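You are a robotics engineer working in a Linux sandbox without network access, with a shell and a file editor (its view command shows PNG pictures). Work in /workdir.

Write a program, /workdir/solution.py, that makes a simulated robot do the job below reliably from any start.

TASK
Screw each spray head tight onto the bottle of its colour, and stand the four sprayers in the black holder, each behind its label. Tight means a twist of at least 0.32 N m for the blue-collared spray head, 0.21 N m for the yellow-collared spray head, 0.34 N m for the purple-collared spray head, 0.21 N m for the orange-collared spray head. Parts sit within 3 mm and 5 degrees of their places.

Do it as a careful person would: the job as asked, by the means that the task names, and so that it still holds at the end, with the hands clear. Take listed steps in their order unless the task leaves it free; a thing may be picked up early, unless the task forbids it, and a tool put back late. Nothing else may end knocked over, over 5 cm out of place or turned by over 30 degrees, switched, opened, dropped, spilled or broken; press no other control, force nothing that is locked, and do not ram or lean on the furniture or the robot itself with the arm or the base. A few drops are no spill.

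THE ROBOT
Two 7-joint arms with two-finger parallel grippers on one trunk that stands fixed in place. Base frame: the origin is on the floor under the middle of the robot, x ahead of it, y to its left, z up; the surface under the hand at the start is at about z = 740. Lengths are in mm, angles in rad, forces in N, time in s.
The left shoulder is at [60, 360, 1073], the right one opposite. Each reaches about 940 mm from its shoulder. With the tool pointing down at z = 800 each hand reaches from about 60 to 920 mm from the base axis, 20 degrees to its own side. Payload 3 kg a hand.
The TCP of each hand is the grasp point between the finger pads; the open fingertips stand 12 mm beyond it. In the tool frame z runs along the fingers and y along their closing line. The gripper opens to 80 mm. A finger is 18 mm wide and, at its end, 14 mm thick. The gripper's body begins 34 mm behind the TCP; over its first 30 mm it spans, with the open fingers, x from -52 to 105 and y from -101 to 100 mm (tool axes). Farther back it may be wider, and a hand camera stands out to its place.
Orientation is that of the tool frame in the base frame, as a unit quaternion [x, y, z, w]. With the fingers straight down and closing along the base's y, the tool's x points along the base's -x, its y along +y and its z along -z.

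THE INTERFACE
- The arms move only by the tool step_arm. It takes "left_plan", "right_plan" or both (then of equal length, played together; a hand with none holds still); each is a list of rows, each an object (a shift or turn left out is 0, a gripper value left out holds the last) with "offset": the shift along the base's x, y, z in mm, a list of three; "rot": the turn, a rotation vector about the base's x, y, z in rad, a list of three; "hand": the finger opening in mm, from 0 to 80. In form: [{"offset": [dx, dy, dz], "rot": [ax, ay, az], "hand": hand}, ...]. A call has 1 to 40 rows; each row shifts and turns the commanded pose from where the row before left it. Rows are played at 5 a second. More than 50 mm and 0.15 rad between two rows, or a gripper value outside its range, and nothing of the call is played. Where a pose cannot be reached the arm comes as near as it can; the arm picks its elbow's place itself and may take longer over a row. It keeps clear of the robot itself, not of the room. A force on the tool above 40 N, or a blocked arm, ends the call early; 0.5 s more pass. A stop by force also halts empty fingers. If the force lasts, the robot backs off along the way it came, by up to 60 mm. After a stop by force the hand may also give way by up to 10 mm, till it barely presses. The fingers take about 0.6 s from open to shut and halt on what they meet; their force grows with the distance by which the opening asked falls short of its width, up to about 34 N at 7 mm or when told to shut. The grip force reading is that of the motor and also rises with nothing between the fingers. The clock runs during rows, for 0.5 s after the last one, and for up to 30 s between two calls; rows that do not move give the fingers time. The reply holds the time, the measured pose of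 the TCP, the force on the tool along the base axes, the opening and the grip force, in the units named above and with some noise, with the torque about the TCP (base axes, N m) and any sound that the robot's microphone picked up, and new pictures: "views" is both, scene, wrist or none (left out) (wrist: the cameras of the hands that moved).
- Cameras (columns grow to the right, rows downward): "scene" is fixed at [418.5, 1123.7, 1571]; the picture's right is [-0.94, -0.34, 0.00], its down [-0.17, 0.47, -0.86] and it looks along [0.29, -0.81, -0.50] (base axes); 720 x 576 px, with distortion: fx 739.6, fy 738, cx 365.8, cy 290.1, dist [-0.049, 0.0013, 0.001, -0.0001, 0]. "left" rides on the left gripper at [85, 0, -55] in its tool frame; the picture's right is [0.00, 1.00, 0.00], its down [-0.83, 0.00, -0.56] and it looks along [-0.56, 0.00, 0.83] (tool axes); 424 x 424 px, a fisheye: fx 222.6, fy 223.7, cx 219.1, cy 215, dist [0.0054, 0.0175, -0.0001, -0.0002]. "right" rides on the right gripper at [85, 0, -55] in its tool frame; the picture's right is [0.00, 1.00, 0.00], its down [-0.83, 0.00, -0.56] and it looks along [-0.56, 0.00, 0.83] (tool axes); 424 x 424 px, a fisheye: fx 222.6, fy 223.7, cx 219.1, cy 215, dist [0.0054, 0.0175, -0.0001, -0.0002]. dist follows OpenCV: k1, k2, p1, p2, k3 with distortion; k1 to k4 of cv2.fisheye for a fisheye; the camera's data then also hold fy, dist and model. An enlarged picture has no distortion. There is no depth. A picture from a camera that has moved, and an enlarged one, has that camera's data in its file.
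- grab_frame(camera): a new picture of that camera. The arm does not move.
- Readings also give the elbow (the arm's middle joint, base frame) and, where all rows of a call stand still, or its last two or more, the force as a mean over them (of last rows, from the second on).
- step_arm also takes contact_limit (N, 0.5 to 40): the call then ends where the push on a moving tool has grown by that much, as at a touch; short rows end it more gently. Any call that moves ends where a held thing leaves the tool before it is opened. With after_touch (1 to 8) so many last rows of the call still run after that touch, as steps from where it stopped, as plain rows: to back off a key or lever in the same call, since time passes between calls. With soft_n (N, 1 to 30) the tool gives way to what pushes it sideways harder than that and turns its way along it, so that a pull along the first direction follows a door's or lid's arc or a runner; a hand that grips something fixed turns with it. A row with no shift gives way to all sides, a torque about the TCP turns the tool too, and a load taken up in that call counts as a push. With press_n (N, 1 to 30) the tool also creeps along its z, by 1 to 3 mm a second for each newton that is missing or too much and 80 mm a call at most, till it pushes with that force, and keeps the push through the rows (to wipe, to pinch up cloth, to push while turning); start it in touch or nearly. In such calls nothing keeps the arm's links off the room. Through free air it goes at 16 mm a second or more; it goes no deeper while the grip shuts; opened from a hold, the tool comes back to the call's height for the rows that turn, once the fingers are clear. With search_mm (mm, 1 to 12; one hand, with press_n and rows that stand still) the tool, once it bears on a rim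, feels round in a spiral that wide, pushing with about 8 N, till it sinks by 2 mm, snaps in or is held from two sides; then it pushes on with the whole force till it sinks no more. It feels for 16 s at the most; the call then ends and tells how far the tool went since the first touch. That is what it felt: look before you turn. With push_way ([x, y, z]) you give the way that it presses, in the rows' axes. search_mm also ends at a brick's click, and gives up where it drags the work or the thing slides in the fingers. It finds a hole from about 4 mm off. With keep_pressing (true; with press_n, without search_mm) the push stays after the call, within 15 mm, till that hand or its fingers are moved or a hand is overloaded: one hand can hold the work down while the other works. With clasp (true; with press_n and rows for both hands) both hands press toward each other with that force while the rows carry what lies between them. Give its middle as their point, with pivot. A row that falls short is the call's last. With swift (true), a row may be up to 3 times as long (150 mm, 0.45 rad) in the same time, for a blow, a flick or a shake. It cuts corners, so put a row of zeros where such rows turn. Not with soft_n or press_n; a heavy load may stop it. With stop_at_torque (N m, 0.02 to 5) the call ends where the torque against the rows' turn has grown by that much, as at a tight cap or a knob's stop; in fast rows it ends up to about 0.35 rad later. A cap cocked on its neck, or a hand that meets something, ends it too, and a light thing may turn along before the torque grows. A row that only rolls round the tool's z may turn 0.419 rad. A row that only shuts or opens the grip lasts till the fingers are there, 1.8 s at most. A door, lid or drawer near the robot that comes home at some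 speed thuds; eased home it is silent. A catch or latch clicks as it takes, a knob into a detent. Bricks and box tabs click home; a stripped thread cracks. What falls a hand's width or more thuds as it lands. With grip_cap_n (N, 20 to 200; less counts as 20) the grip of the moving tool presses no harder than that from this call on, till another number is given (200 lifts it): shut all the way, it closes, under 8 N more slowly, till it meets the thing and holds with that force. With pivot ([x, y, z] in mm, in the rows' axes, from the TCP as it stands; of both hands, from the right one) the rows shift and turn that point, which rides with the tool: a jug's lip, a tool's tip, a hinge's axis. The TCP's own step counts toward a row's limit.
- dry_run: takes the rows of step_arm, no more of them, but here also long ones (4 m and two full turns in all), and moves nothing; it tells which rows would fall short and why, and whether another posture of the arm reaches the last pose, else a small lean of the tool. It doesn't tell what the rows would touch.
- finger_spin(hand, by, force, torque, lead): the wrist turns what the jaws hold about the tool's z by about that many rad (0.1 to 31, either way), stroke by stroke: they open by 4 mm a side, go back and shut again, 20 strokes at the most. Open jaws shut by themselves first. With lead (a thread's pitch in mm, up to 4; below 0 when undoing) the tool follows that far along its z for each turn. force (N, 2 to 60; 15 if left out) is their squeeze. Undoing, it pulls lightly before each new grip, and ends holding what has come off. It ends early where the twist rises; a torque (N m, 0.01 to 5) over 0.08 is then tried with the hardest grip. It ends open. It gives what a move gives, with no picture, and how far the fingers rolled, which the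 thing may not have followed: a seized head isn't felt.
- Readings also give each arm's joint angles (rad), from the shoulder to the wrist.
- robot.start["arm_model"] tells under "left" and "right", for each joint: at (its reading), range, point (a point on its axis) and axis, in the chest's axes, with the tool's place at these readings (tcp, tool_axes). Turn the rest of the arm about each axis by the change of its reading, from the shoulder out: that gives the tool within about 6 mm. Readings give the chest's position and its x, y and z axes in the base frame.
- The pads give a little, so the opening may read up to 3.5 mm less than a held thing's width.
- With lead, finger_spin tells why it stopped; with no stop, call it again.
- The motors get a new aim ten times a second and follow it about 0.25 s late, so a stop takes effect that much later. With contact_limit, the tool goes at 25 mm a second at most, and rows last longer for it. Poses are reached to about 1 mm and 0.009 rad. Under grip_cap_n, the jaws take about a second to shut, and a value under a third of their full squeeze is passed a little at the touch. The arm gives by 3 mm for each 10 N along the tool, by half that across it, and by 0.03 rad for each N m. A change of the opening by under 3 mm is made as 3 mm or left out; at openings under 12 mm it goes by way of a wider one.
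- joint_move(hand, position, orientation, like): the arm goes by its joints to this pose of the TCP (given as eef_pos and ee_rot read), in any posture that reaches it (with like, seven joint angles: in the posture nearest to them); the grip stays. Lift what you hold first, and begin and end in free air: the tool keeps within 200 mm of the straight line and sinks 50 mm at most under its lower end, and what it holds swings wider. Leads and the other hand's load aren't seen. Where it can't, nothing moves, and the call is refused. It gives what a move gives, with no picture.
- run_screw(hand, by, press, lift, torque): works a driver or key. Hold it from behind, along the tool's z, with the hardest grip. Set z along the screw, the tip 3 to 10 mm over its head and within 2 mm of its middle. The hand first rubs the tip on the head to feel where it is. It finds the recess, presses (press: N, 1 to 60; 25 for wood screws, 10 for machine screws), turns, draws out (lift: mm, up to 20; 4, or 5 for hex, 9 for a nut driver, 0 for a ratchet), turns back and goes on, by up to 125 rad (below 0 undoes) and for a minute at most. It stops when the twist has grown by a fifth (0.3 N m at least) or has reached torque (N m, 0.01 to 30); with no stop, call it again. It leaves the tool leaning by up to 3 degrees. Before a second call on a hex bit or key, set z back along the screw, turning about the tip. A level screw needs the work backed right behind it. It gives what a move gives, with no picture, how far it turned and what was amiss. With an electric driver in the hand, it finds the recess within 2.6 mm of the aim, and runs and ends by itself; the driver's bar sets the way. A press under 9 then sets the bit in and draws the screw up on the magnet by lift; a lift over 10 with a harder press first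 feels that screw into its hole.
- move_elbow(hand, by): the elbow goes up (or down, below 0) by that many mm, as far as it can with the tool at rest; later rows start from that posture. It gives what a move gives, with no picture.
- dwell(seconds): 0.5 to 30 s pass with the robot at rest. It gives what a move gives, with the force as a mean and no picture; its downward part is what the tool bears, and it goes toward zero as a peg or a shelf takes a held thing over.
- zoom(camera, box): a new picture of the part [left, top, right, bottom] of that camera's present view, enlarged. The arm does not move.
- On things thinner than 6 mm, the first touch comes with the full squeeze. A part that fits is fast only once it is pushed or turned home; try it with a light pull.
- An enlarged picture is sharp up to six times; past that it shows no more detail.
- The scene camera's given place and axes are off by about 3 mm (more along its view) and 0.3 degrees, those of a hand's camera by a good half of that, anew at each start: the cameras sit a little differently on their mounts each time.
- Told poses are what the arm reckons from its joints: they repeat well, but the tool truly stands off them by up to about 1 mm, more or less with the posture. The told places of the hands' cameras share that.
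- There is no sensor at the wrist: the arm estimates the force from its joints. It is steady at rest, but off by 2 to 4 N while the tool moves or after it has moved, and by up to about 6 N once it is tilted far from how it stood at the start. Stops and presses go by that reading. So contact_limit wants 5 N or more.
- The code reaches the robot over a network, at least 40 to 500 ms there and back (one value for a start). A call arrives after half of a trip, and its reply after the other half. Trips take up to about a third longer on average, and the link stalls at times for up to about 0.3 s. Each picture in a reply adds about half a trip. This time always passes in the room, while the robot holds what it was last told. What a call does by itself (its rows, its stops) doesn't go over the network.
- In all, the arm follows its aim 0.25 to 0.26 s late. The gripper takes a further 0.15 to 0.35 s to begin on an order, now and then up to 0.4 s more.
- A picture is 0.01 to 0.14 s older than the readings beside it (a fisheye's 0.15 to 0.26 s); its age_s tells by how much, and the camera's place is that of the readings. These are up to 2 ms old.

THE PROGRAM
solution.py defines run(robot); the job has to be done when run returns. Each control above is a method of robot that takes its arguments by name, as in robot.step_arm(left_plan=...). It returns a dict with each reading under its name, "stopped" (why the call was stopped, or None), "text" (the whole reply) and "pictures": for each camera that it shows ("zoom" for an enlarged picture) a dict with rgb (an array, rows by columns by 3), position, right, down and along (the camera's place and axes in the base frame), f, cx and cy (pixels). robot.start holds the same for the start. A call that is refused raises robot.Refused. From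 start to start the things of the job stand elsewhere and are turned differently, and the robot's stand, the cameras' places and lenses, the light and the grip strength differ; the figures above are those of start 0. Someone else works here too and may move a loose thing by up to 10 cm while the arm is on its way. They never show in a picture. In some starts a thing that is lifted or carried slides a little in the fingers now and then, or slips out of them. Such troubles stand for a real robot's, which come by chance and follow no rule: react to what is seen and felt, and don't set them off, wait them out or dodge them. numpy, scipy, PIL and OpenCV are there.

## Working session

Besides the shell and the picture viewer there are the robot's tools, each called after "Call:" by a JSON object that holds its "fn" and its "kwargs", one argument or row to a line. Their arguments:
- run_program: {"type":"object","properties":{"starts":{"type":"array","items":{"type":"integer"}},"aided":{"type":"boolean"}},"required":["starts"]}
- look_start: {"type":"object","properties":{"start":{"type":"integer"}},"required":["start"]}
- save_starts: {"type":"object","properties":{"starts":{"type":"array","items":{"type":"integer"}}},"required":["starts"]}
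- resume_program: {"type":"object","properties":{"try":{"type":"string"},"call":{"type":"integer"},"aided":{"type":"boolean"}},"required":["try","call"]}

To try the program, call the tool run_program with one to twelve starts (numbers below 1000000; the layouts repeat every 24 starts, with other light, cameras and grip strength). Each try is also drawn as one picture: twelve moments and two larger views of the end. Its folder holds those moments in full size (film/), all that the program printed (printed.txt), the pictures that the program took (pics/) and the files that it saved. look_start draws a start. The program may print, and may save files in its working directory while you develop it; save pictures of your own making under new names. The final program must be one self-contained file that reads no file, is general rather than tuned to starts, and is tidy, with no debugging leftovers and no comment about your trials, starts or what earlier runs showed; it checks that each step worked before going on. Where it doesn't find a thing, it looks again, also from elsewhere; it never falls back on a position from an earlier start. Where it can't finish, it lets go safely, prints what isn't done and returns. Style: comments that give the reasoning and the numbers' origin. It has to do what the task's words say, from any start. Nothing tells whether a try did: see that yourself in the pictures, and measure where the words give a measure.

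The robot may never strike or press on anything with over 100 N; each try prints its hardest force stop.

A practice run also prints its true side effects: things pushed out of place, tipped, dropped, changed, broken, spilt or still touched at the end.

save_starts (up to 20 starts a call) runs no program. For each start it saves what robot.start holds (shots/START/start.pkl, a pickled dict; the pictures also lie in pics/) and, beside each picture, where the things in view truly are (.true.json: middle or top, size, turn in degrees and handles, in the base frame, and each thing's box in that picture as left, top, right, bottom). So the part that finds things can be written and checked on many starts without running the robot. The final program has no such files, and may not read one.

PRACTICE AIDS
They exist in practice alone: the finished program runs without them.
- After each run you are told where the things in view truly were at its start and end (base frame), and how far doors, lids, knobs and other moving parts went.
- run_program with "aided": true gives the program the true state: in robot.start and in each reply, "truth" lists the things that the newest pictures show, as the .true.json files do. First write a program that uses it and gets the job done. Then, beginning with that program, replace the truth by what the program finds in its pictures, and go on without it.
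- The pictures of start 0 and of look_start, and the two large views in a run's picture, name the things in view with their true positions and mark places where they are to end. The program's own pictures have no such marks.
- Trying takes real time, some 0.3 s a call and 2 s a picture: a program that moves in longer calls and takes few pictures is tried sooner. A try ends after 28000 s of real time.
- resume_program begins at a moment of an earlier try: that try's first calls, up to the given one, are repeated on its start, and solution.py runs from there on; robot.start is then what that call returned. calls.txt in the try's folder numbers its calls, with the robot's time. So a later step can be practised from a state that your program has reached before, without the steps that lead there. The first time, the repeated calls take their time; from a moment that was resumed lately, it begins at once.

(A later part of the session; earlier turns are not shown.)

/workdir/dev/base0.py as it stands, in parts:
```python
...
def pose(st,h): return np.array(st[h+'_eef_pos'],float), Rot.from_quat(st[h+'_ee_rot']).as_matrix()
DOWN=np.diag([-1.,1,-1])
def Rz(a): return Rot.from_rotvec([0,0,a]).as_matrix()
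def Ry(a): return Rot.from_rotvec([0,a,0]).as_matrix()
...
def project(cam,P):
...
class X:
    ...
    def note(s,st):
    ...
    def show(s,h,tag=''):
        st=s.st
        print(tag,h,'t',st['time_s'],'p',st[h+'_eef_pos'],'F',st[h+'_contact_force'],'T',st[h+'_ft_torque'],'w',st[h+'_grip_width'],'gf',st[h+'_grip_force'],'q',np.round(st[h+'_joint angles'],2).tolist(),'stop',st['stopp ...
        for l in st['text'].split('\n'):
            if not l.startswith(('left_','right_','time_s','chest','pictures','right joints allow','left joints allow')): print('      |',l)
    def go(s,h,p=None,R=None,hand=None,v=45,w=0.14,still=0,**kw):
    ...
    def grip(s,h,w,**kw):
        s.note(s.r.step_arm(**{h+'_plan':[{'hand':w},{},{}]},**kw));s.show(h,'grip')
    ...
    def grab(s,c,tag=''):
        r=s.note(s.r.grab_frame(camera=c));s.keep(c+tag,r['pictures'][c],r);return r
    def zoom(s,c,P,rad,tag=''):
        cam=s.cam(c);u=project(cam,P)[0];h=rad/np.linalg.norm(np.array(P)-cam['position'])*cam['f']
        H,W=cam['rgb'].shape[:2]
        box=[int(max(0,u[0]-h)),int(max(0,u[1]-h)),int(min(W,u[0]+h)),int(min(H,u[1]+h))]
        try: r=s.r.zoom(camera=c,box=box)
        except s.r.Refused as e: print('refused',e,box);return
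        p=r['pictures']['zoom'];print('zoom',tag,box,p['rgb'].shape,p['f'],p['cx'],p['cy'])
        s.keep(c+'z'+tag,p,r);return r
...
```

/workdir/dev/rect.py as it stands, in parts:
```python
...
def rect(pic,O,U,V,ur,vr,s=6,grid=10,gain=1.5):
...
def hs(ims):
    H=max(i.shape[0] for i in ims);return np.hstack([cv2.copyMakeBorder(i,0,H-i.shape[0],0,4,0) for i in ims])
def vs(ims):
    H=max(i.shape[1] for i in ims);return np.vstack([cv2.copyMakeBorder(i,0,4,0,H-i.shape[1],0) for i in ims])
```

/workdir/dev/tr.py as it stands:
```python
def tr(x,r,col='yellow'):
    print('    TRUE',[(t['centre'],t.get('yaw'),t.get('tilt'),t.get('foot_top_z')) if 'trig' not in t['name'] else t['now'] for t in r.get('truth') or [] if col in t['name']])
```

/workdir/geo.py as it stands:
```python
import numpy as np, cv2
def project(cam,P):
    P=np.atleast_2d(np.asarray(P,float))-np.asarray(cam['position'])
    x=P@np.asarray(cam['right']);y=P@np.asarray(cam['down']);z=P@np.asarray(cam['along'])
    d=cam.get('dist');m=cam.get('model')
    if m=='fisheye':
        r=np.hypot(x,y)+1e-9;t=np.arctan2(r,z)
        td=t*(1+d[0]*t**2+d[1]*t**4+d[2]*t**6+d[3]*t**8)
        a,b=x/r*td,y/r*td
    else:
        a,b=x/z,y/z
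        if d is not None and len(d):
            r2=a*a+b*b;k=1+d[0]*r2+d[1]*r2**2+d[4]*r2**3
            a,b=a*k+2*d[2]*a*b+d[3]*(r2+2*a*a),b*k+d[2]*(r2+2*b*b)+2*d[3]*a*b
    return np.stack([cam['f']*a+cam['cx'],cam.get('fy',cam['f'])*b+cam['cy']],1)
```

Call:
{"fn": "run_program", "kwargs": {
  "starts": [13]
}}

```text
start 13: the program ran to its end; ended at 45 s after 29 calls; force stops 0; side effects: none; picture: runs/008_start13/film.png
truly, at the start (base frame, mm): blue bottle middle [715.0, 295.0, 809.0], turned -81.0 degrees; yellow bottle middle [605.0, 177.0, 811.0], turned -102.0 degrees; purple bottle middle [861.0, 273.0, 809.0], turned -117.0 degrees; orange bottle middle [545.0, 289.0, 811.0], turned -93.0 degrees; blue-collared spray head middle [813.0, -285.0, 839.0], turned -90.0 degrees; yellow-collared spray head middle [603.0, -285.0, 839.0], turned -90.0 degrees; purple-collared spray head middle [673.0, -285.0, 839.0], turned -90.0 degrees; orange-collared spray head middle [743.0, -285.0, 839.0], turned -90.0 degrees; yellow trigger middle [603.0, -257.0, 885.0], turned to -0.0 degrees (shut 0.0, open 20.0); purple trigger middle [673.0, -257.0, 885.0], turned to -0.0 degrees (shut 0.0, open 20.0); orange trigger middle [743.0, -257.0, 885.0], turned to -0.0 degrees (shut 0.0, open 20.0); blue trigger middle [813.0, -257.0, 885.0], turned to -0.0 degrees (shut 0.0, open 20.0)
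truly, at the end (base frame, mm): blue bottle middle [715.0, 295.0, 809.0], turned -81.0 degrees; yellow bottle middle [605.0, 177.0, 811.0], turned -102.0 degrees; purple bottle middle [861.0, 273.0, 809.0], turned -117.0 degrees; orange bottle middle [545.0, 289.0, 811.0], turned -93.0 degrees; blue-collared spray head middle [813.0, -285.0, 839.0], turned -90.0 degrees; yellow-collared spray head middle [603.0, -285.0, 839.0], turned -90.0 degrees; purple-collared spray head middle [673.0, -285.0, 839.0], turned -90.0 degrees; orange-collared spray head middle [743.0, -285.0, 839.0], turned -90.0 degrees; yellow trigger middle [603.0, -257.0, 885.0], turned to -0.0 degrees (shut 0.0, open 20.0); purple trigger middle [673.0, -257.0, 885.0], turned to -0.0 degrees (shut 0.0, open 20.0); orange trigger middle [743.0, -257.0, 885.0], turned to -0.0 degrees (shut 0.0, open 20.0); blue trigger middle [813.0, -257.0, 885.0], turned to -0.0 degrees (shut 0.0, open 20.0)
truly, parts that move: yellow trigger turns from 0 (shut) to 20 (open) degrees: -0 at the start, -0 to -0 on the way, -0 at the end; purple trigger turns from 0 (shut) to 20 (open) degrees: -0 at the start, -0 to -0 on the way, -0 at the end; orange trigger turns from 0 (shut) to 20 (open) degrees: -0 at the start, -0 to -0 on the way, -0 at the end; blue trigger turns from 0 (shut) to 20 (open) degrees: -0 at the start, -0 to -0 on the way, -0 at the end
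op None
go right t 18.5 p [500.4, -300.3, 1119.5] F [-0.6, -2.1, 1.6] T [0.15, 0.02, 0.11] w 20.0 gf 0.0 q [0.26, -0.35, -0.12, 2.31, -0.04, 1.18, -1.4] stop None
zoom hand [173, 186, 265, 278] (424, 424, 3) 984.6 212.1 132.3
zoom fing [197, 188, 241, 232] (424, 424, 3) 1581.7 212.7 247.3
go left t 22.5 p [399.4, 400.3, 1149.8] F [-0.9, -1.0, 0.7] T [0.12, -0.19, 0.14] w 80.0 gf 0.1 q [-0.26, -0.7, 0.12, 2.5, 0.08, 1.34, -0.19] stop None
go right t 25.5 p [500.4, -299.1, 1119.3] F [0.2, -2.1, 0.9] T [0.18, 0.13, 0.09] w 20.0 gf 0.2 q [0.05, -0.35, 0.08, 2.31, 0.04, 1.18, 0.11] stop None
go right t 28.2 p [717.1, -300.0, 1053.2] F [0.4, -1.9, 1.9] T [-0.04, 0.05, -0.02] w 20.0 gf 0.1 q [0.06, 0.98, 0.06, 0.56, 0.0, 2.14, 0.1] stop None
      | right hand out of reach, approached as far as the arm can: row 6 (row 6: the arm is stretched; short by 24.0 mm and 0.052 rad)
zoom top [121, 119, 317, 315] (424, 424, 3) 419.3 212.0 206.8
go right t 29.3 p [717.2, -293.9, 1053.5] F [1.8, -1.3, 2.7] T [-0.05, 0.05, -0.04] w 20.0 gf 0.2 q [0.06, 1.02, 0.07, 0.48, 0.0, 2.17, 0.11] stop None
      | right hand out of reach, approached as far as the arm can: row 1 (row 1: the arm is stretched; short by 30.0 mm and 0.017 rad)
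zoom top [200, 125, 385, 310] (424, 424, 3) 390.2 37.9 205.2
go right t 30.5 p [715.5, -283.8, 1052.6] F [1.5, -1.5, 2.0] T [-0.07, 0.07, -0.14] w 20.0 gf 0.0 q [0.08, 1.06, 0.07, 0.41, 0.0, 2.21, 0.13] stop None
      | right hand out of reach, approached as far as the arm can: row 1 (row 1: the arm is stretched; short by 30.0 mm and 0.0 rad)
zoom top [272, 137, 424, 299] (424, 424, 3) 378.1 -91.8 203.3
go right t 34.1 p [501.0, -300.8, 1119.3] F [1.8, -1.1, 0.7] T [0.02, 0.4, 0.02] w 20.0 gf 0.0 q [0.04, -0.34, 0.09, 2.31, 0.03, 1.18, 0.1] stop None
go left t 37.2 p [695.0, 155.4, 1059.2] F [-0.4, -1.7, 1.5] T [0.04, -0.1, -0.08] w 80.0 gf 0.0 q [0.15, 1.0, 0.34, 0.53, -0.1, 2.12, 0.38] stop None
      | left hand out of reach, approached as far as the arm can: row 10 (row 10: the arm is stretched; short by 17.0 mm and 0.017 rad)
zoom top [103, 130, 295, 322] (424, 424, 3) 418.6 262.0 184.1
go left t 42.2 p [339.0, 120.4, 1004.7] F [-0.7, 0.7, 1.2] T [0.02, -0.03, 0.08] w 80.0 gf 0.0 q [0.09, -0.89, 1.05, 3.03, 0.5, 0.3, 0.62] stop None
go left t 44.5 p [339.3, -30.1, 905.1] F [-1.6, 1.4, 1.3] T [-0.11, 0.02, -0.02] w 80.0 gf 0.1 q [-0.53, -0.78, 1.8, 2.65, 0.45, 0.15, 0.98] stop None
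zoom front [121, 168, 199, 246] (424, 424, 3) 1092.9 522.7 254.6
```

```bash
cd /workdir/dev; python3 -c "
from rect import *
from base0 import pose
import glob
L=pickle.load(open(sorted(glob.glob('../runs/*'))[-1]+'/log.pkl','rb'))
print([(i,l['tag']) for i,l in enumerate(L)])
p,R=pose(L[1]['st'],'right')
a=rect(L[1]['pic'],p,R[:,0],-R[:,2],(-80,130),(-20,190),3)
arm=rect(L[3]['pic'],p,R[:,0],-R[:,2],(-100,500),(-20,500),1.2,50)
p,R=pose(L[4]['st'],'right')
b=rect(L[4]['pic'],p,R[:,1],-R[:,2],(-115,115),(-20,190),3)
f=rect(L[5]['pic'],p,R[:,1],-R[:,2],(0,70),(-20,50),4)
p,R=pose(L[6]['st'],'right')
c=rect(L[6]['pic'],p,R[:,1],-R[:,2],(-115,115),(-20,190),3)
g=rect(L[7]['pic'],p,R[:,1],-R[:,2],(-20,50),(-20,50),4)
cv2.imwrite('../pics/a.png',vs([hs([a,b,vs([f,g])]),hs([c,arm])]))
"
```

```text
[(0, 'leftzhand'), (1, 'leftzfing'), (2, 'leftzarm'), (3, 'leftzhand'), (4, 'leftzfing'), (5, 'leftzhand'), (6, 'leftzfing'), (7, 'rightztop'), (8, 'rightztop'), (9, 'rightztop'), (10, 'leftztop'), (11, 'left'), (12, 'leftzfront')]
```

View /workdir/pics/a.png

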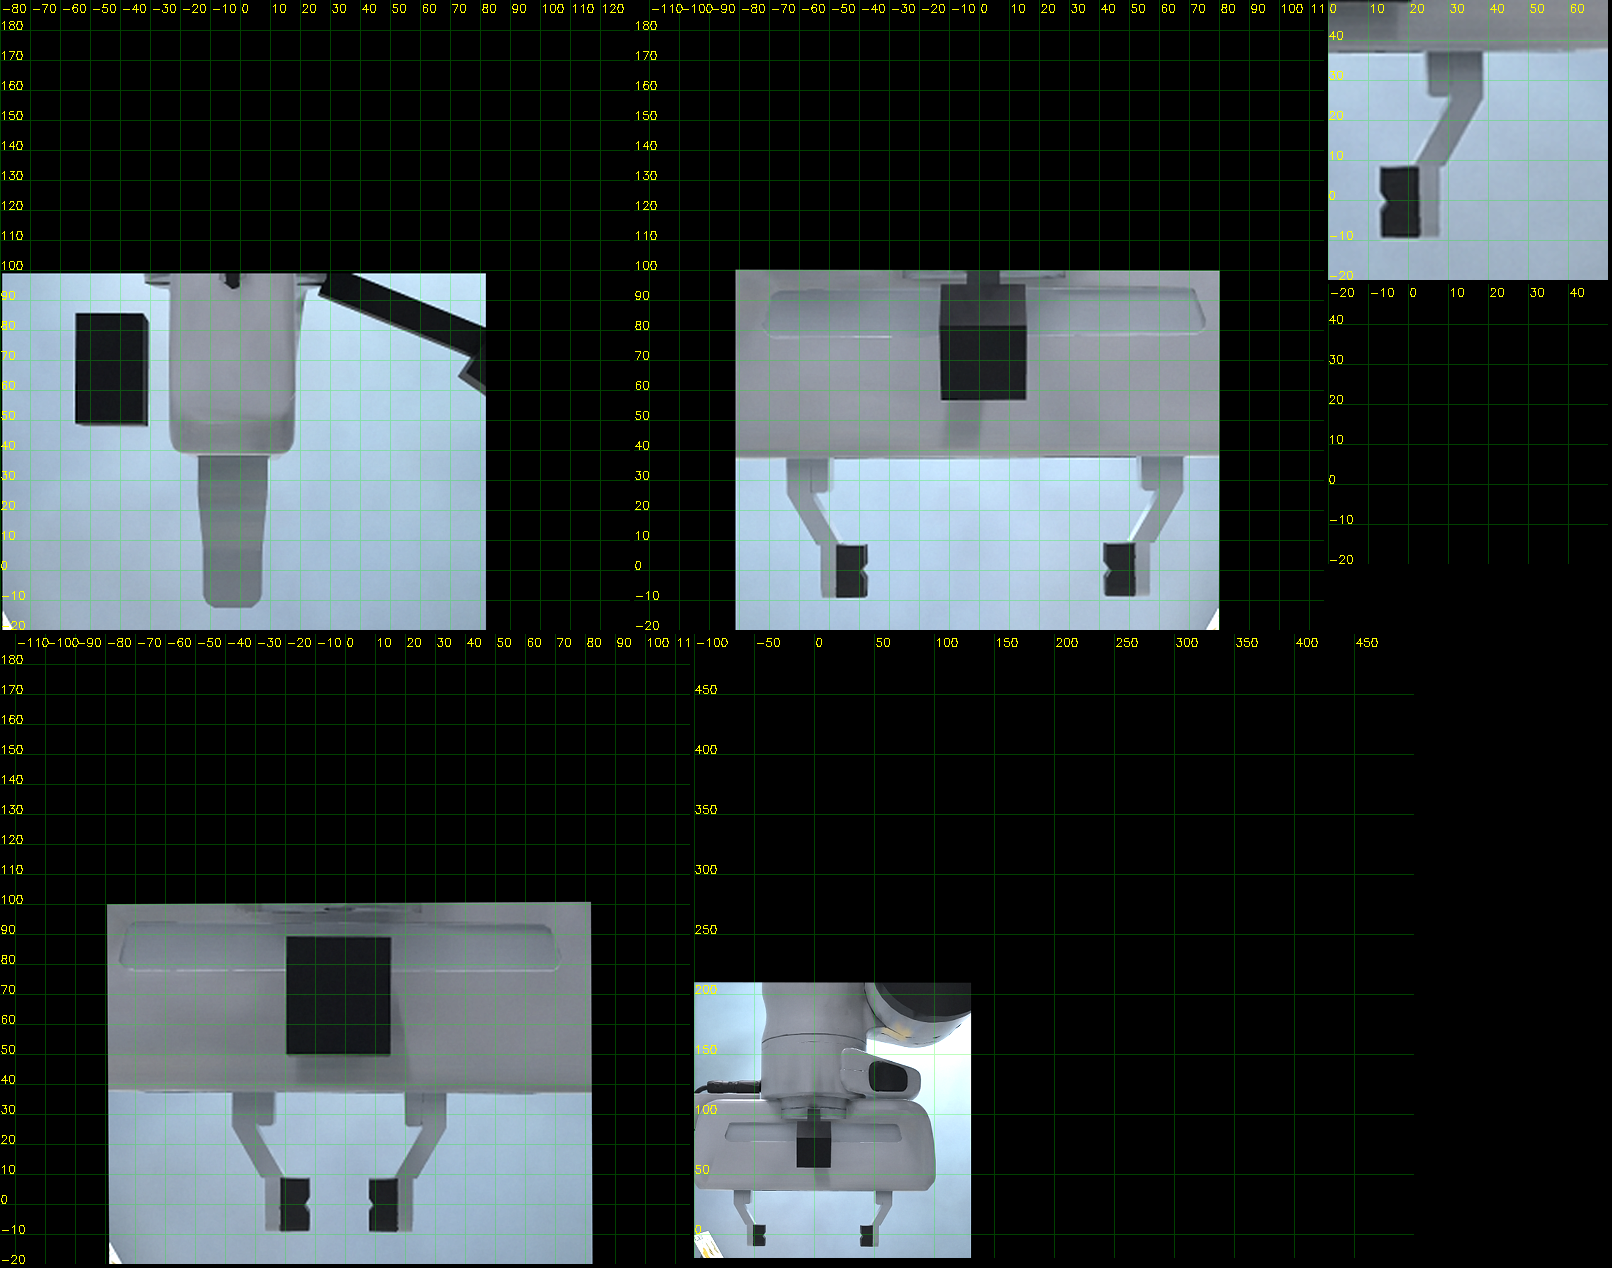

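```bash
cd /workdir/dev; python3 -c "
from rect import *
from base0 import pose
import glob
L=pickle.load(open('../runs/008_start13/log.pkl','rb'))
p,R=pose(L[0]['st'],'right')
a=rect(L[0]['pic'],p,R[:,0],-R[:,2],(-80,130),(-20,190),2.5,20)
arm=rect(L[2]['pic'],p,R[:,0],-R[:,2],(-100,500),(-20,450),1.1,50)
q=L[10]['pic'];print(q['position'],L[7]['pic']['position'],L[8]['pic']['position'],L[12]['pic']['position'])
b=rect(L[7]['pic'],[708,-302,745],[0,-1,0],[1,0,0],(-50,50),(-160,160),2.5,20)
c=rect(L[12]['pic'],[660,-302,740],[0,-1,0],[0,0,1],(-240,-80),(-10,70),4)
cv2.imwrite('../pics/a.png',vs([hs([a,arm]),hs([b,vs([c,cv2.resize(L[8]['pic']['rgb'][::-1,::-1,::-1],(460,460))]),cv2.resize(L[11]['pic']['rgb'][::-1,::-1,::-1],(500,500))])]))
"
```

```text
[ 649.   156.  1148.2] [ 672.1 -300.3 1145. ] [ 671.8 -294.3 1145. ] [238.4 -29.8 891.9]
```

View /workdir/pics/a.png

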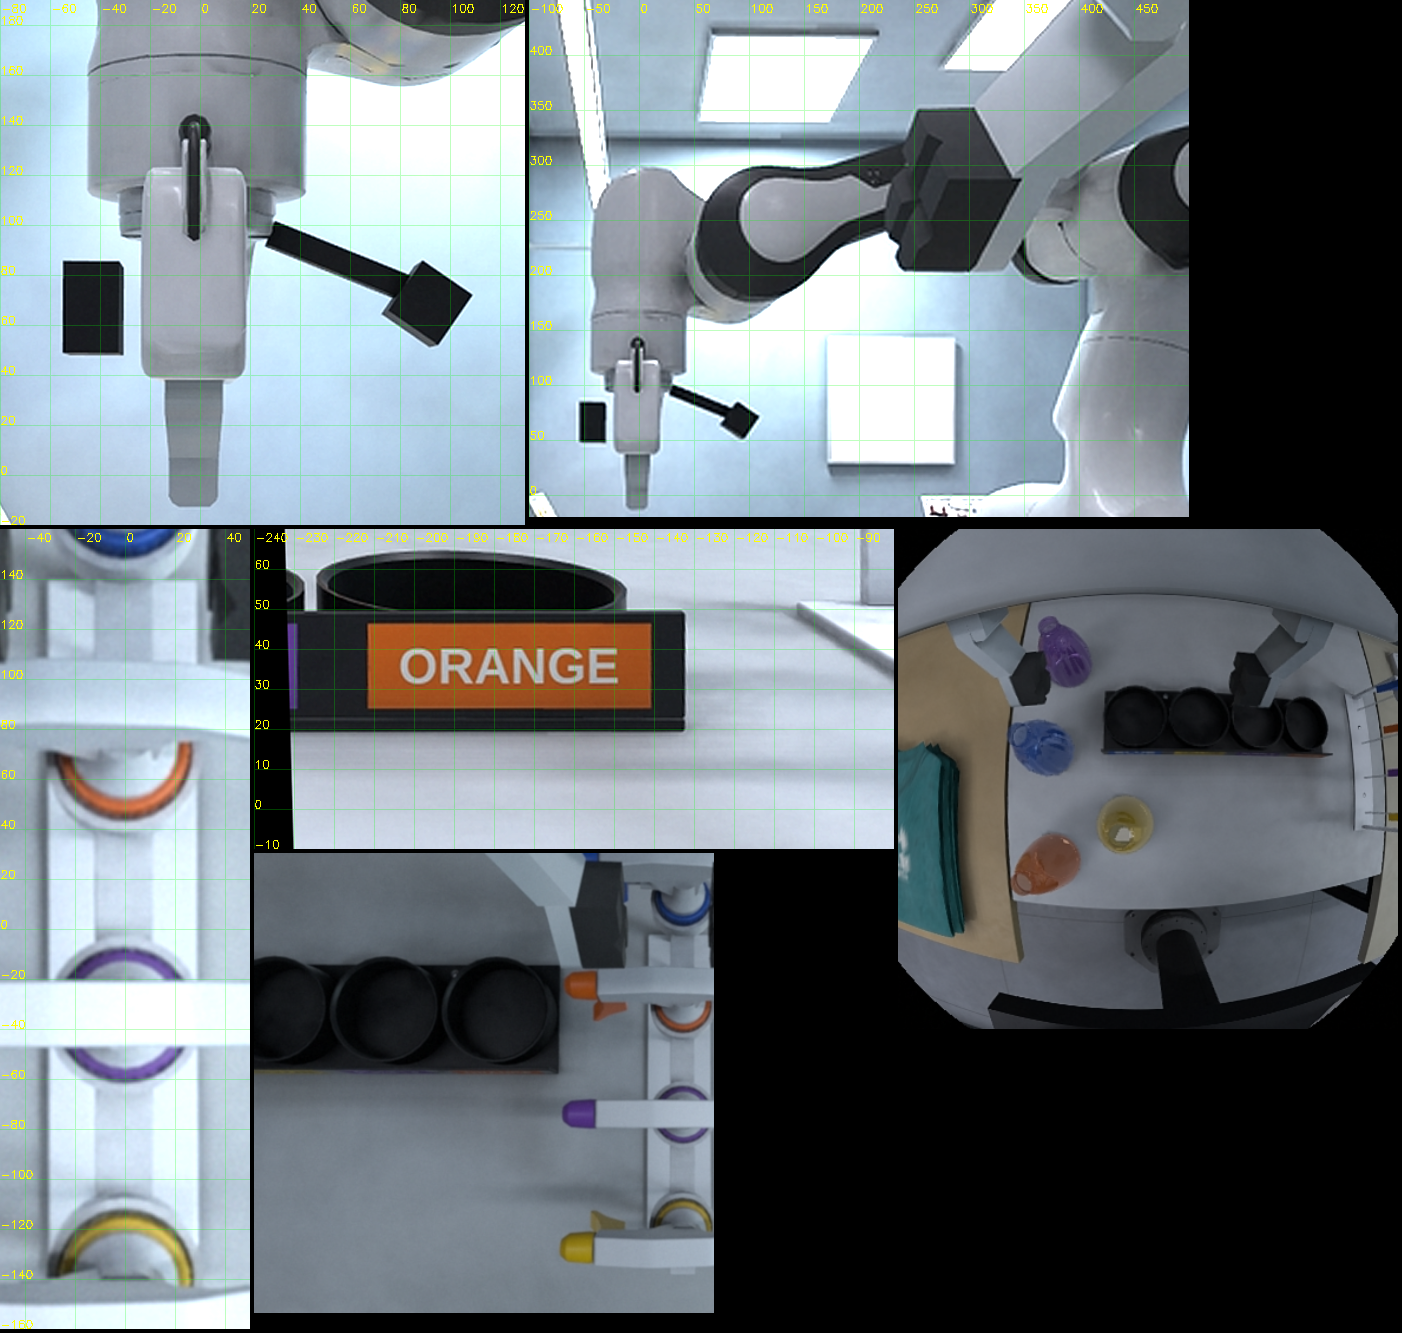

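```bash
cd /workdir/dev; cat > fit_holder.py <<'E'
from rect import *
from scipy.optimize import least_squares
from scipy.ndimage import map_coordinates
A=pickle.load(open('../runs/008_start13/log.pkl','rb'));B=pickle.load(open('../runs/004_start10/log.pkl','rb'))
pics=[A[8]['pic'],A[9]['pic'],A[10]['pic'],A[12]['pic'],B[12]['pic'],B[13]['pic'],B[0]['pic'],B[10]['pic'],B[15]['pic']]
def lines(p):
    x0,y0,y1,cx,cy,pitch,r,h,x1=p;L=[]
    t=np.linspace(0,2*np.pi,80)
    for i in range(4): L.append(np.c_[cx+r*np.cos(t),cy+i*pitch+r*np.sin(t),740+h+0*t])
    def poly(P):
        P=np.array(P,float);return np.vstack([np.linspace(a,b,20) for a,b in zip(P,np.roll(P,-1,0))])
    L.append(poly([[x0,y0,740],[x0,y1,740],[x0,y1,774],[x0,y0,774]]))
    L.append(poly([[x0,y0,743],[x0,y1,743],[x1,y1,743],[x1,y0,743]]))
    for i in range(4):
        c=cy+i*pitch;L.append(poly([[x0,c-40.5,746.5],[x0,c+40.5,746.5],[x0,c+40.5,771],[x0,c-40.5,771]]))
    L.append(poly([[568,-332,744],[848,-332,744],[848,-272,744],[568,-272,744]]))
    for xx in (573,843): L.append(poly([[xx,-310,744],[xx,-294,744],[xx,-294,866],[xx,-310,866]]))
    return L
p=[722,-190.5,216.5,776,-139.5,101.7,48.5,33,828]
ims=[]
for q in pics:
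    im=cv2.resize(np.clip(255*(q['rgb'][:,:,::-1]/200.)**.55,0,255).astype(np.uint8),None,fx=1.5,fy=1.5,interpolation=cv2.INTER_CUBIC)
    for l in lines(p):
        for u in (project(q,l)+.5)*1.5-.5:
            if abs(u).max()<5000: cv2.circle(im,tuple(np.round(u).astype(int)),0,(0,255,0),-1)
    ims.append(im[-636:,:636])
cv2.imwrite('../pics/a.png',vs([hs(ims[:3]),hs(ims[3:6]),hs(ims[6:])]))
E
python3 fit_holder.py
```

```text
(no output)
```

View /workdir/pics/a.png

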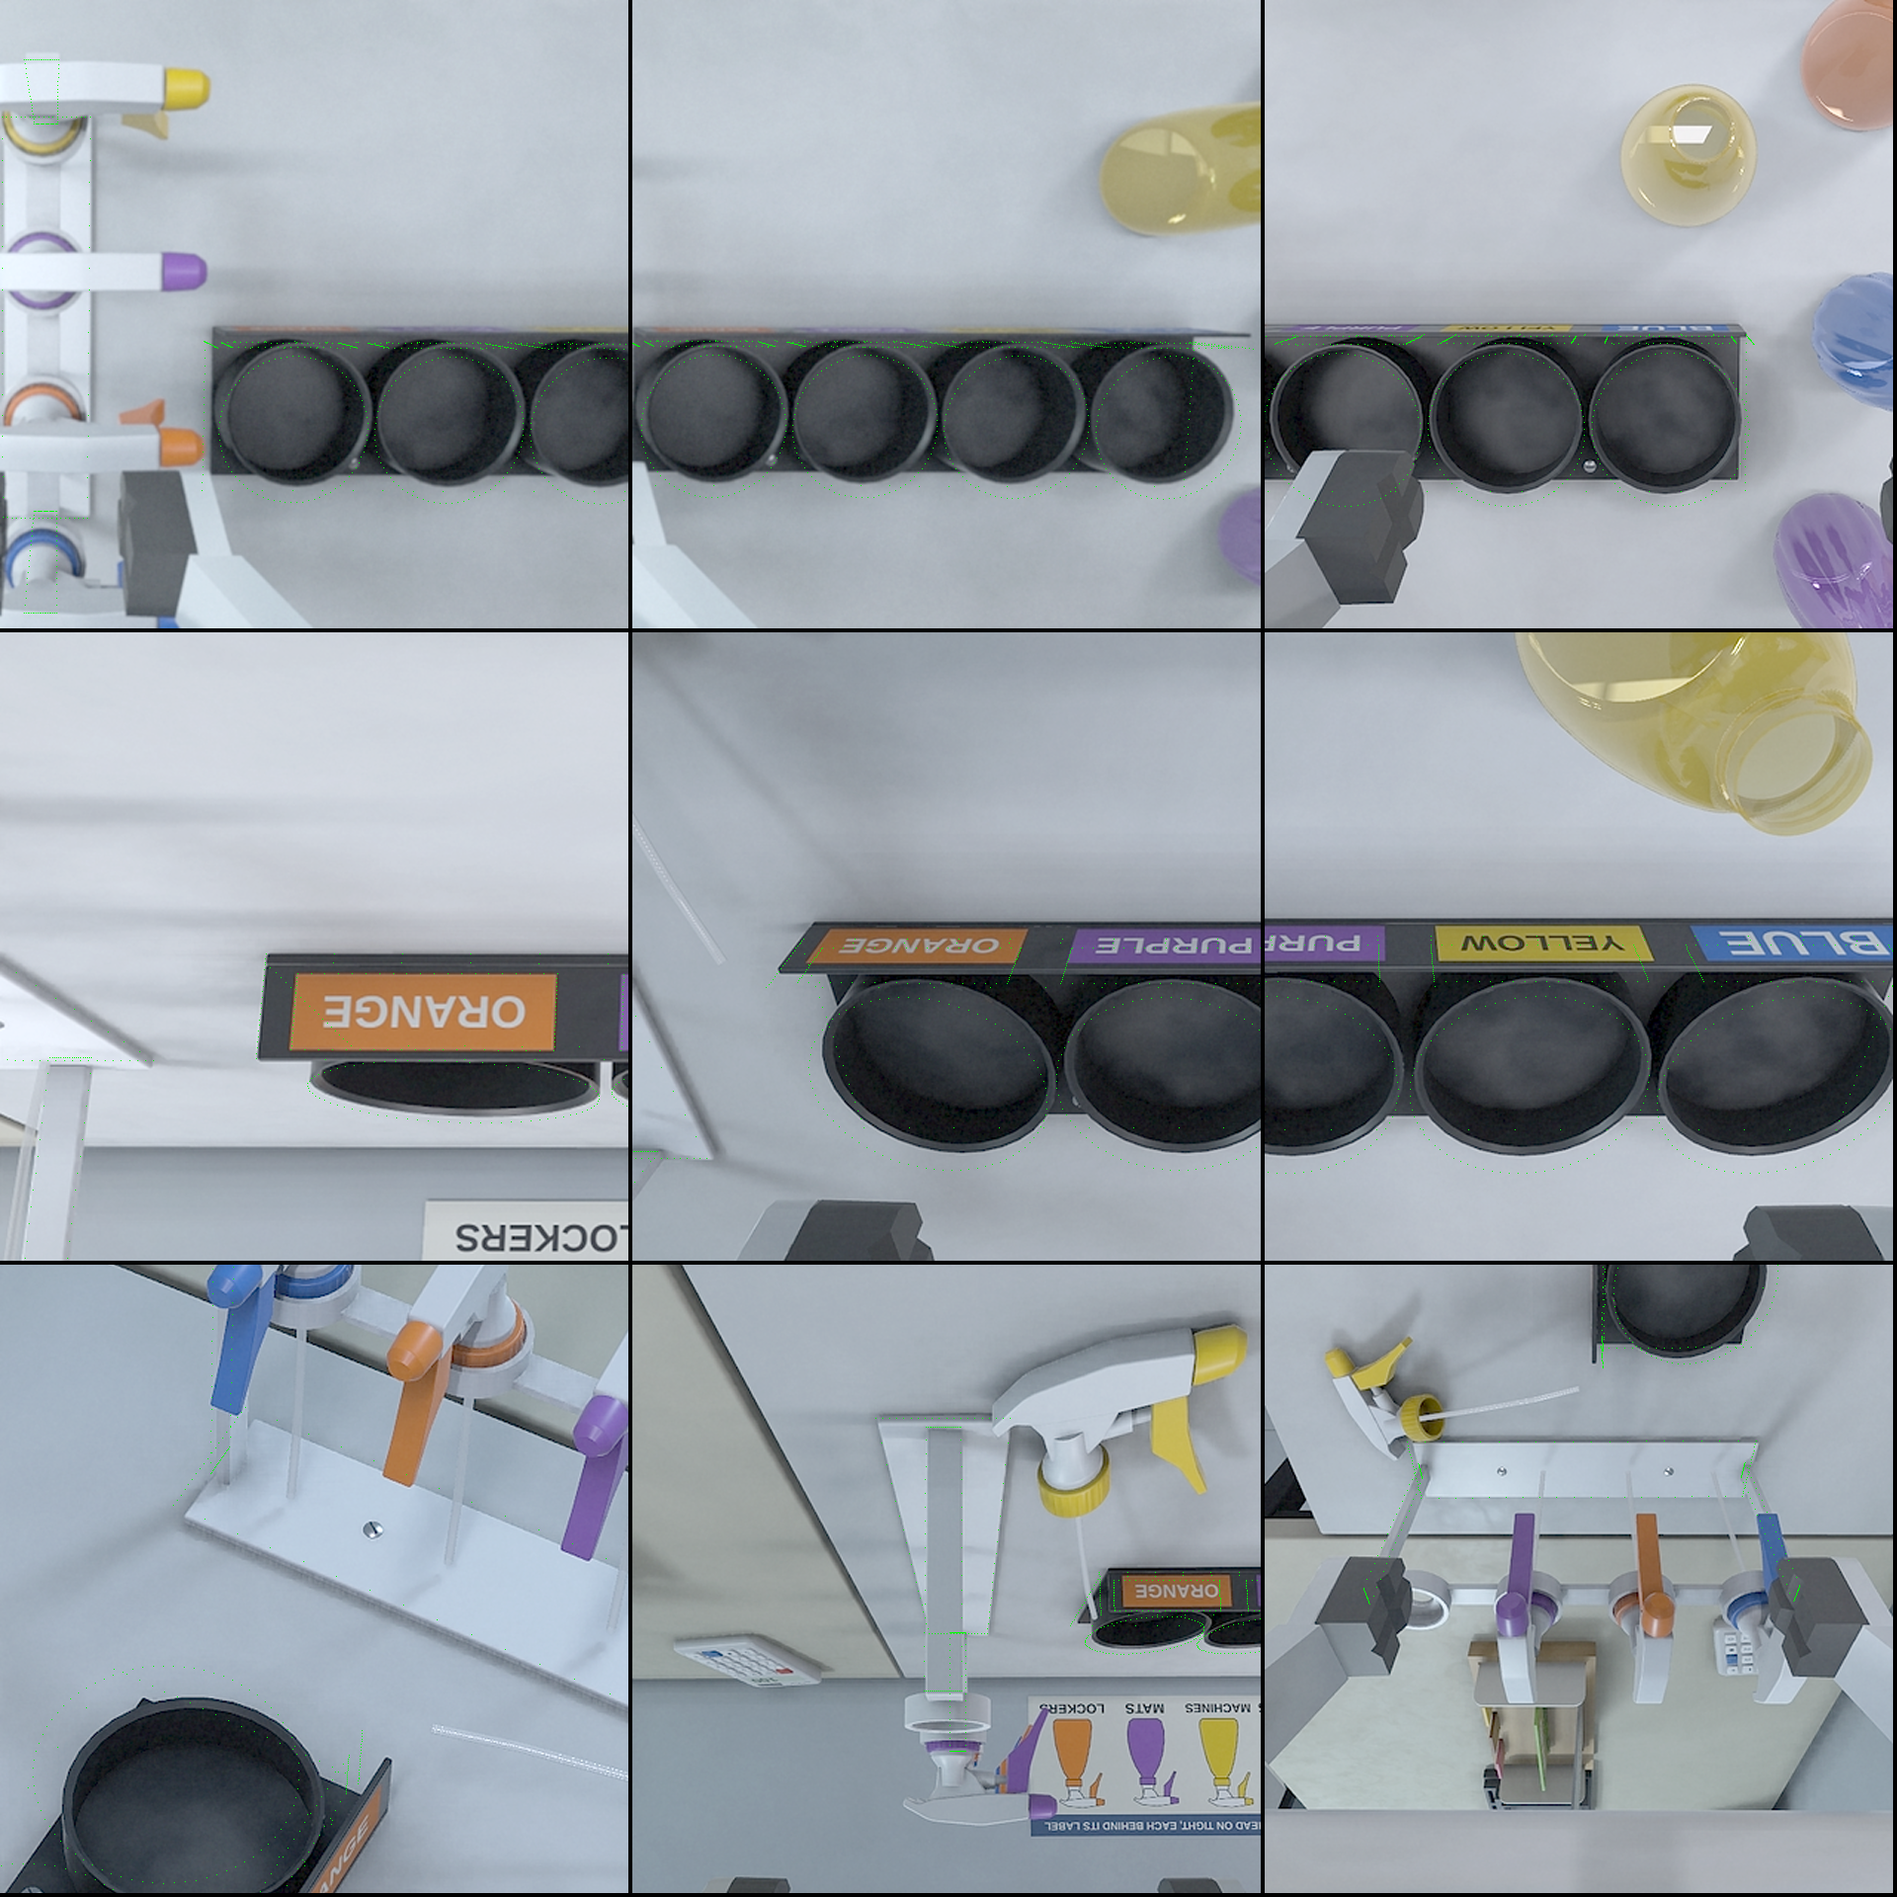

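```bash
cd /workdir/dev; cat > kin0.py <<'E'
class Kinematics:
    def __init__(s,model,chest):
        s.at=np.array(model['at']);s.lo,s.hi=np.array(model['range']).T
        s.point=np.array(model['point'])+chest;s.axis=np.array(model['axis']);s.axis/=np.linalg.norm(s.axis,axis=1)[:,None]
        s.tcp=np.array(model['tcp'])+chest;s.R=np.array(model['tool_axes']).T
    def fk(s,q):
        Rs=Rot.from_rotvec(s.axis*(q-s.at)[:,None]).as_matrix()
        R=np.eye(3);t=np.zeros(3);P=np.empty((7,3));A=np.empty((7,3))
        for i in range(7):
            P[i]=R@s.point[i]+t;A[i]=R@s.axis[i]
            R=R@Rs[i];t=P[i]-R@s.point[i]
        return R@s.tcp+t,R@s.R,P,A
    def ik(s,p,R,q,n=60,centre=0.15):
        q=np.array(q,float);mid=(s.lo+s.hi)/2;half=(s.hi-s.lo)/2
        for i in range(n):
            p0,R0,P,A=s.fk(q)
            e=np.r_[(p-p0)/300,Rot.from_matrix(R@R0.T).as_rotvec()]
            J=np.vstack([np.cross(A,p0-P).T/300,A.T])
            Ji=J.T@np.linalg.inv(J@J.T+1e-3*np.eye(6))
            g=(np.exp(-3*(q-s.lo))-np.exp(-3*(s.hi-q)))*centre*3*(i<n-6)
            d=Ji@e+g-Ji@(J@g)
            q=np.clip(q+d*min(1,.4/(abs(d).max()+1e-9)),s.lo,s.hi)
        return q,np.linalg.norm(e)
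    def margin(s,q): return min((q-s.lo).min(),(s.hi-q).min())
E
cat base0.py kin0.py > /tmp/t.py; cat >> /tmp/t.py <<'E'
np.set_printoptions(precision=2,suppress=True,linewidth=200)
s=pickle.load(open('../shots/13/start.pkl','rb'))
K=Kinematics(s['arm_model']['left'],np.array(s['chest position']))
print(K.fk(np.array([-0.53, -0.78, 1.8, 2.65, 0.45, 0.15, 0.98]))[:2])
for W in [(570,20),(570,-130),(470,-230),(470,-380)]:
  for az in [-10,-30,-50,-70,-90]:
    R=Rz(np.radians(az))@Ry(np.radians(-65))@DOWN
    for seed in [[-0.95,-0.61,2.2,2.3,1.08,0,0.32],[0,.5,.7,2,-1.5,.8,1.]]:
        q,e=K.ik(np.array([*W,835.]),R,seed)
        P=K.fk(q)[2]
        if e<.005: print(W,az,q,'m %.2f'%K.margin(q),'elbow',P[3].round(),'wrist',P[4].round())
E
python3 /tmp/t.py
```

```text
(array([340.21, -28.22, 904.5 ]), array([[-0.77, -0.01,  0.64],
       [-0.01,  1.  ,  0.  ],
       [-0.64, -0.01, -0.77]]))
(570, 20) -10 [-0.59  1.25  1.17  2.31 -2.8   1.29  2.01] m 0.06 elbow [ 360.  470. 1143.] wrist [415. 129. 956.]
(570, 20) -70 [-0.77  1.56  1.08  1.94 -2.25 -0.03  0.49] m 0.16 elbow [ 338.  528. 1036.] wrist [533. 241. 852.]
(570, -130) -10 [-1.36 -1.37  2.2   1.87  0.86 -0.27  0.58] m 0.30 elbow [  57.   34. 1089.] wrist [363. -44. 856.]
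(570, -130) -10 [-0.14  1.28  1.14  1.94 -2.63  1.33  2.02] m 0.06 elbow [ 380.  328. 1132.] wrist [415. -22. 957.]
(570, -130) -30 [-0.26  1.28  1.12  1.95 -2.83  0.93  1.91] m 0.04 elbow [ 382.  370. 1128.] wrist [460.  30. 949.]
(570, -130) -70 [-0.38  1.63  1.17  1.63 -2.49  0.07  0.86] m 0.10 elbow [ 380.  405. 1024.] wrist [560.  92. 871.]
(470, -230) -10 [-1.06 -1.49  1.99  1.87  0.3   0.05  1.34] m 0.24 elbow [ -30.   46. 1066.] wrist [ 292. -112.  904.]
(470, -230) -10 [ 0.17  1.32  1.15  1.84 -2.52  1.52  2.06] m 0.02 elbow [ 357.  232. 1120.] wrist [ 316. -124.  960.]
(470, -230) -30 [-1.25 -1.31  2.19  1.93  0.34 -0.45  0.93] m 0.12 elbow [  24.   37. 1108.] wrist [324. -64. 875.]
(470, -230) -30 [ 0.03  1.26  1.11  1.91 -2.7   1.14  1.98] m 0.10 elbow [ 369.  275. 1134.] wrist [361. -73. 954.]
(470, -230) -70 [-0.19  1.63  1.24  1.69 -2.81  0.31  1.25] m 0.05 elbow [ 383.  344. 1027.] wrist [480. -14. 897.]
(470, -230) -90 [ 0.07  1.35  0.81  1.54 -1.75 -0.33  0.41] m 0.25 elbow [ 376.  277. 1086.] wrist [505.  -8. 849.]
(470, -380) -10 [-1.4  -1.5   2.07  1.11 -0.14  0.49  1.63] m 0.23 elbow [  79.   34. 1056.] wrist [ 303. -261.  927.]
(470, -380) -10 [ 0.88  1.27  0.6   1.04 -1.99  1.13  2.  ] m 0.07 elbow [ 230.   83. 1103.] wrist [ 315. -271.  956.]
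(470, -380) -30 [-1.37 -1.53  2.04  1.31  0.12 -0.02  1.26] m 0.20 elbow [  70.   34. 1049.] wrist [ 340. -208.  898.]
(470, -380) -30 [ 0.6   1.28  0.83  1.25 -2.39  0.91  1.94] m 0.13 elbow [ 288.  130. 1111.] wrist [ 360. -222.  951.]
(470, -380) -50 [-1.6  -1.39  2.32  1.3  -0.04 -0.4   0.95] m 0.17 elbow [ 129.   41. 1076.] wrist [ 390. -174.  876.]
(470, -380) -50 [ 0.46  1.35  0.93  1.22 -2.63  0.55  1.82] m 0.23 elbow [ 317.  159. 1092.] wrist [ 421. -188.  942.]
(470, -380) -70 [ 0.41  1.57  1.07  0.98 -2.55  0.11  1.32] m 0.16 elbow [ 321.  167. 1033.] wrist [ 483. -166.  903.]
```

```bash
cd /workdir/dev; cat base0.py kin0.py > /tmp/t.py; cat >> /tmp/t.py <<'E'
np.set_printoptions(precision=2,suppress=True,linewidth=200)
s=pickle.load(open('../shots/13/start.pkl','rb'))
K=Kinematics(s['arm_model']['left'],np.array(s['chest position']))
rng=np.random.default_rng(0)
for W in [(560,20),(560,-130),(510,-330),(460,-380)]:
  for al,az in [(70,-90),(70,-110),(70,-130),(70,-150),(40,-50),(40,-80),(40,-110),(30,-70)]:
    R=Rz(np.radians(az))@Ry(np.radians(-al))@DOWN
    best=None
    for k in range(14):
        seed=np.array([.6,.3,0,1.8,0,1,0])+rng.uniform(-1,1,7)*[.8,.5,.8,.5,2.5,.7,3]
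        q,e=K.ik(np.array([*W,835. if al>50 else 865]),R,np.clip(seed,K.lo,K.hi))
        P=K.fk(q)[2]
        if e<.005 and P[3][2]>1150 and (best is None or K.margin(q)>best[0]): best=(K.margin(q),q,P)
    if best: print(W,al,az,best[1],'m %.2f'%best[0],'elbow',best[2][3].round(),'wrist',best[2][4].round())
E
python3 /tmp/t.py
```

```text
(560, 20) 70 -90 [ 0.13  0.62  0.24  2.08  1.65  0.99 -2.67] m 0.96 elbow [ 303.  307. 1284.] wrist [520. 188. 980.]
(560, 20) 70 -110 [ 0.29  0.71  0.02  1.89  1.34  1.28 -2.57] m 1.02 elbow [ 316.  281. 1260.] wrist [573. 195. 975.]
(560, 20) 70 -130 [ 0.28  0.85  0.03  1.62  1.03  1.52 -2.52] m 0.88 elbow [ 340.  277. 1220.] wrist [630. 183. 973.]
(560, 20) 70 -150 [ 0.3   1.03  0.04  1.26  0.79  1.8  -2.51] m 0.70 elbow [ 358.  264. 1165.] wrist [681. 150. 973.]
(560, 20) 40 -50 [ 1.13  0.48 -0.47  2.13  2.03  0.3  -2.04] m 0.83 elbow [ 184.  185. 1319.] wrist [ 434.   48. 1049.]
(560, 20) 40 -80 [ 0.89  0.44 -0.35  2.14  1.54  0.62 -2.14] m 0.90 elbow [ 212.  219. 1326.] wrist [ 470.  102. 1054.]
(560, 20) 40 -110 [ 0.81  0.53 -0.39  1.99  1.17  1.   -2.29] m 1.05 elbow [ 238.  219. 1308.] wrist [ 528.  126. 1061.]
(560, 20) 30 -70 [ 1.32  0.55 -0.75  2.14  1.5   0.6  -1.8 ] m 0.90 elbow [ 167.  164. 1311.] wrist [ 450.   72. 1054.]
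(560, -130) 70 -90 [ 0.45  0.75  0.19  1.81  1.83  0.85 -2.59] m 0.97 elbow [ 301.  226. 1248.] wrist [514.  39. 976.]
(560, -130) 70 -110 [ 0.69  0.85 -0.18  1.64  1.6   1.27 -2.43] m 0.87 elbow [ 294.  186. 1219.] wrist [565.  51. 969.]
(560, -130) 70 -130 [ 0.53  1.02 -0.03  1.32  1.22  1.47 -2.35] m 0.71 elbow [ 330.  204. 1170.] wrist [624.  43. 964.]
(560, -130) 40 -50 [-0.07  0.92  0.83  1.82 -1.83  0.27  1.18] m 0.81 elbow [ 348.  321. 1221.] wrist [ 520.   44. 1002.]
(560, -130) 40 -80 [ 1.01  0.64 -0.28  1.83  1.49  0.51 -1.87] m 1.08 elbow [ 212.  158. 1280.] wrist [ 457.  -33. 1040.]
(560, -130) 40 -110 [ 0.69  0.68 -0.03  1.7   1.03  0.82 -2.  ] m 1.05 elbow [ 263.  195. 1268.] wrist [ 521.   -4. 1047.]
(560, -130) 30 -70 [ 1.17  0.67 -0.41  1.83  1.22  0.43 -1.4 ] m 1.01 elbow [ 190.  138. 1275.] wrist [ 439.  -50. 1037.]
(510, -330) 70 -90 [ 0.85  1.02  0.11  1.31  1.96  0.63 -2.4 ] m 0.71 elbow [ 258.  119. 1169.] wrist [ 450. -158.  967.]
(510, -330) 40 -50 [ 0.74  0.97  0.27  1.36 -1.03  0.21  0.89] m 0.75 elbow [ 272.  138. 1185.] wrist [ 450. -152.  988.]
(510, -330) 40 -80 [ 0.98  0.94  0.05  1.36  0.86  0.29 -1.16] m 0.79 elbow [ 226.  106. 1194.] wrist [ 403. -187. 1001.]
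(510, -330) 40 -110 [ 0.88  1.01  0.06  1.15  0.83  0.76 -1.58] m 0.72 elbow [ 255.  117. 1171.] wrist [ 473. -175. 1024.]
(510, -330) 30 -70 [ 0.98  0.94  0.02  1.35  0.29  0.36 -0.48] m 0.79 elbow [ 228.  107. 1194.] wrist [ 413. -183. 1005.]
(460, -380) 70 -90 [ 0.95  1.07  0.13  1.21  2.01  0.53 -2.4 ] m 0.66 elbow [ 236.   97. 1153.] wrist [ 401. -208.  967.]
(460, -380) 40 -50 [ 1.06  0.99 -0.02  1.31 -0.58  0.18  0.72] m 0.74 elbow [ 213.   91. 1177.] wrist [ 387. -202.  981.]
(460, -380) 40 -80 [ 1.1   0.99 -0.    1.28  0.78  0.27 -0.99] m 0.73 elbow [ 200.   84. 1176.] wrist [ 358. -225.  993.]
(460, -380) 40 -110 [ 0.95  1.06  0.1   1.08  0.75  0.7  -1.46] m 0.66 elbow [ 237.   98. 1154.] wrist [ 426. -218. 1017.]
(460, -380) 30 -70 [ 1.08  1.   -0.01  1.24  0.21  0.39 -0.31] m 0.73 elbow [ 206.   86. 1175.] wrist [ 374. -224. 1002.]
```

```bash
cd /workdir && cat > dev/e6.py <<'E'
def run(robot):
    x=X(robot)
    def rel(d,n=1,still=0,h='right',**kw):
        x.note(robot.step_arm(**{h+'_plan':[{'offset':(np.array(d,float)/n).tolist()}]*n+[{}]*still},**kw));x.show(h,str(d))
    rel([0,0,20],2)
    R=Rz(np.radians(135))@DOWN
    x.go('right',[470,-270,940],R,still=2)
    x.go('right',[470,-270,930],R,still=2)
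    rel([0,0,-15],15,contact_limit=5)
    tr(x,x.grab('right'))
    b=[t for t in x.st['truth'] if t['name']=='yellow bottle'][0]['centre']
    RL=Rz(np.radians(-90))@Ry(np.radians(-68))@DOWN
    G=np.array([b[0],b[1],740+95])-RL[:,2]*1
    P=G+[0,70,0]
    x.note(robot.joint_move(hand='left',position=(P+[0,0,200]).tolist(),orientation=Rot.from_matrix(RL).as_quat().tolist(),like=[.7,.7,.1,1.5,1.9,.7,-2.5]));x.show('left','jm')
    x.go('left',P,RL,v=25,still=2)
    x.grab('left')
    x.go('left',G,RL,v=10,still=2,contact_limit=8)
    x.go('left',G,RL,v=10,still=2)
    x.grip('left',0)
    tr(x,x.grab('left'));x.zoom('scene',G,200)
    x.show('right')
    for i in range(30):
        x.note(robot.step_arm(right_plan=[{'rot':[0,0,-np.radians(3)]},{},{}]))
        st=x.st
        print('yaw %.1f'%np.degrees(Rot.from_matrix(pose(st,'right')[1]@DOWN).as_rotvec()[2]),st['right_eef_pos'][2],'Tr',st['right_ft_torque'][2],'Tl',st['left_ft_torque'][2],st['right_contact_force'],st['right_grip_width'],st['left_grip_width'],[l for l in st['text'].split('\n') if not l.startswith(('left','right','time','chest'))])
        tr(x,x.st)
E
cat dev/base0.py dev/tr.py dev/e6.py > solution.py; tail -1 runs/007_start6/calls.txt
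```

```text
81 135.6 s step_arm
```

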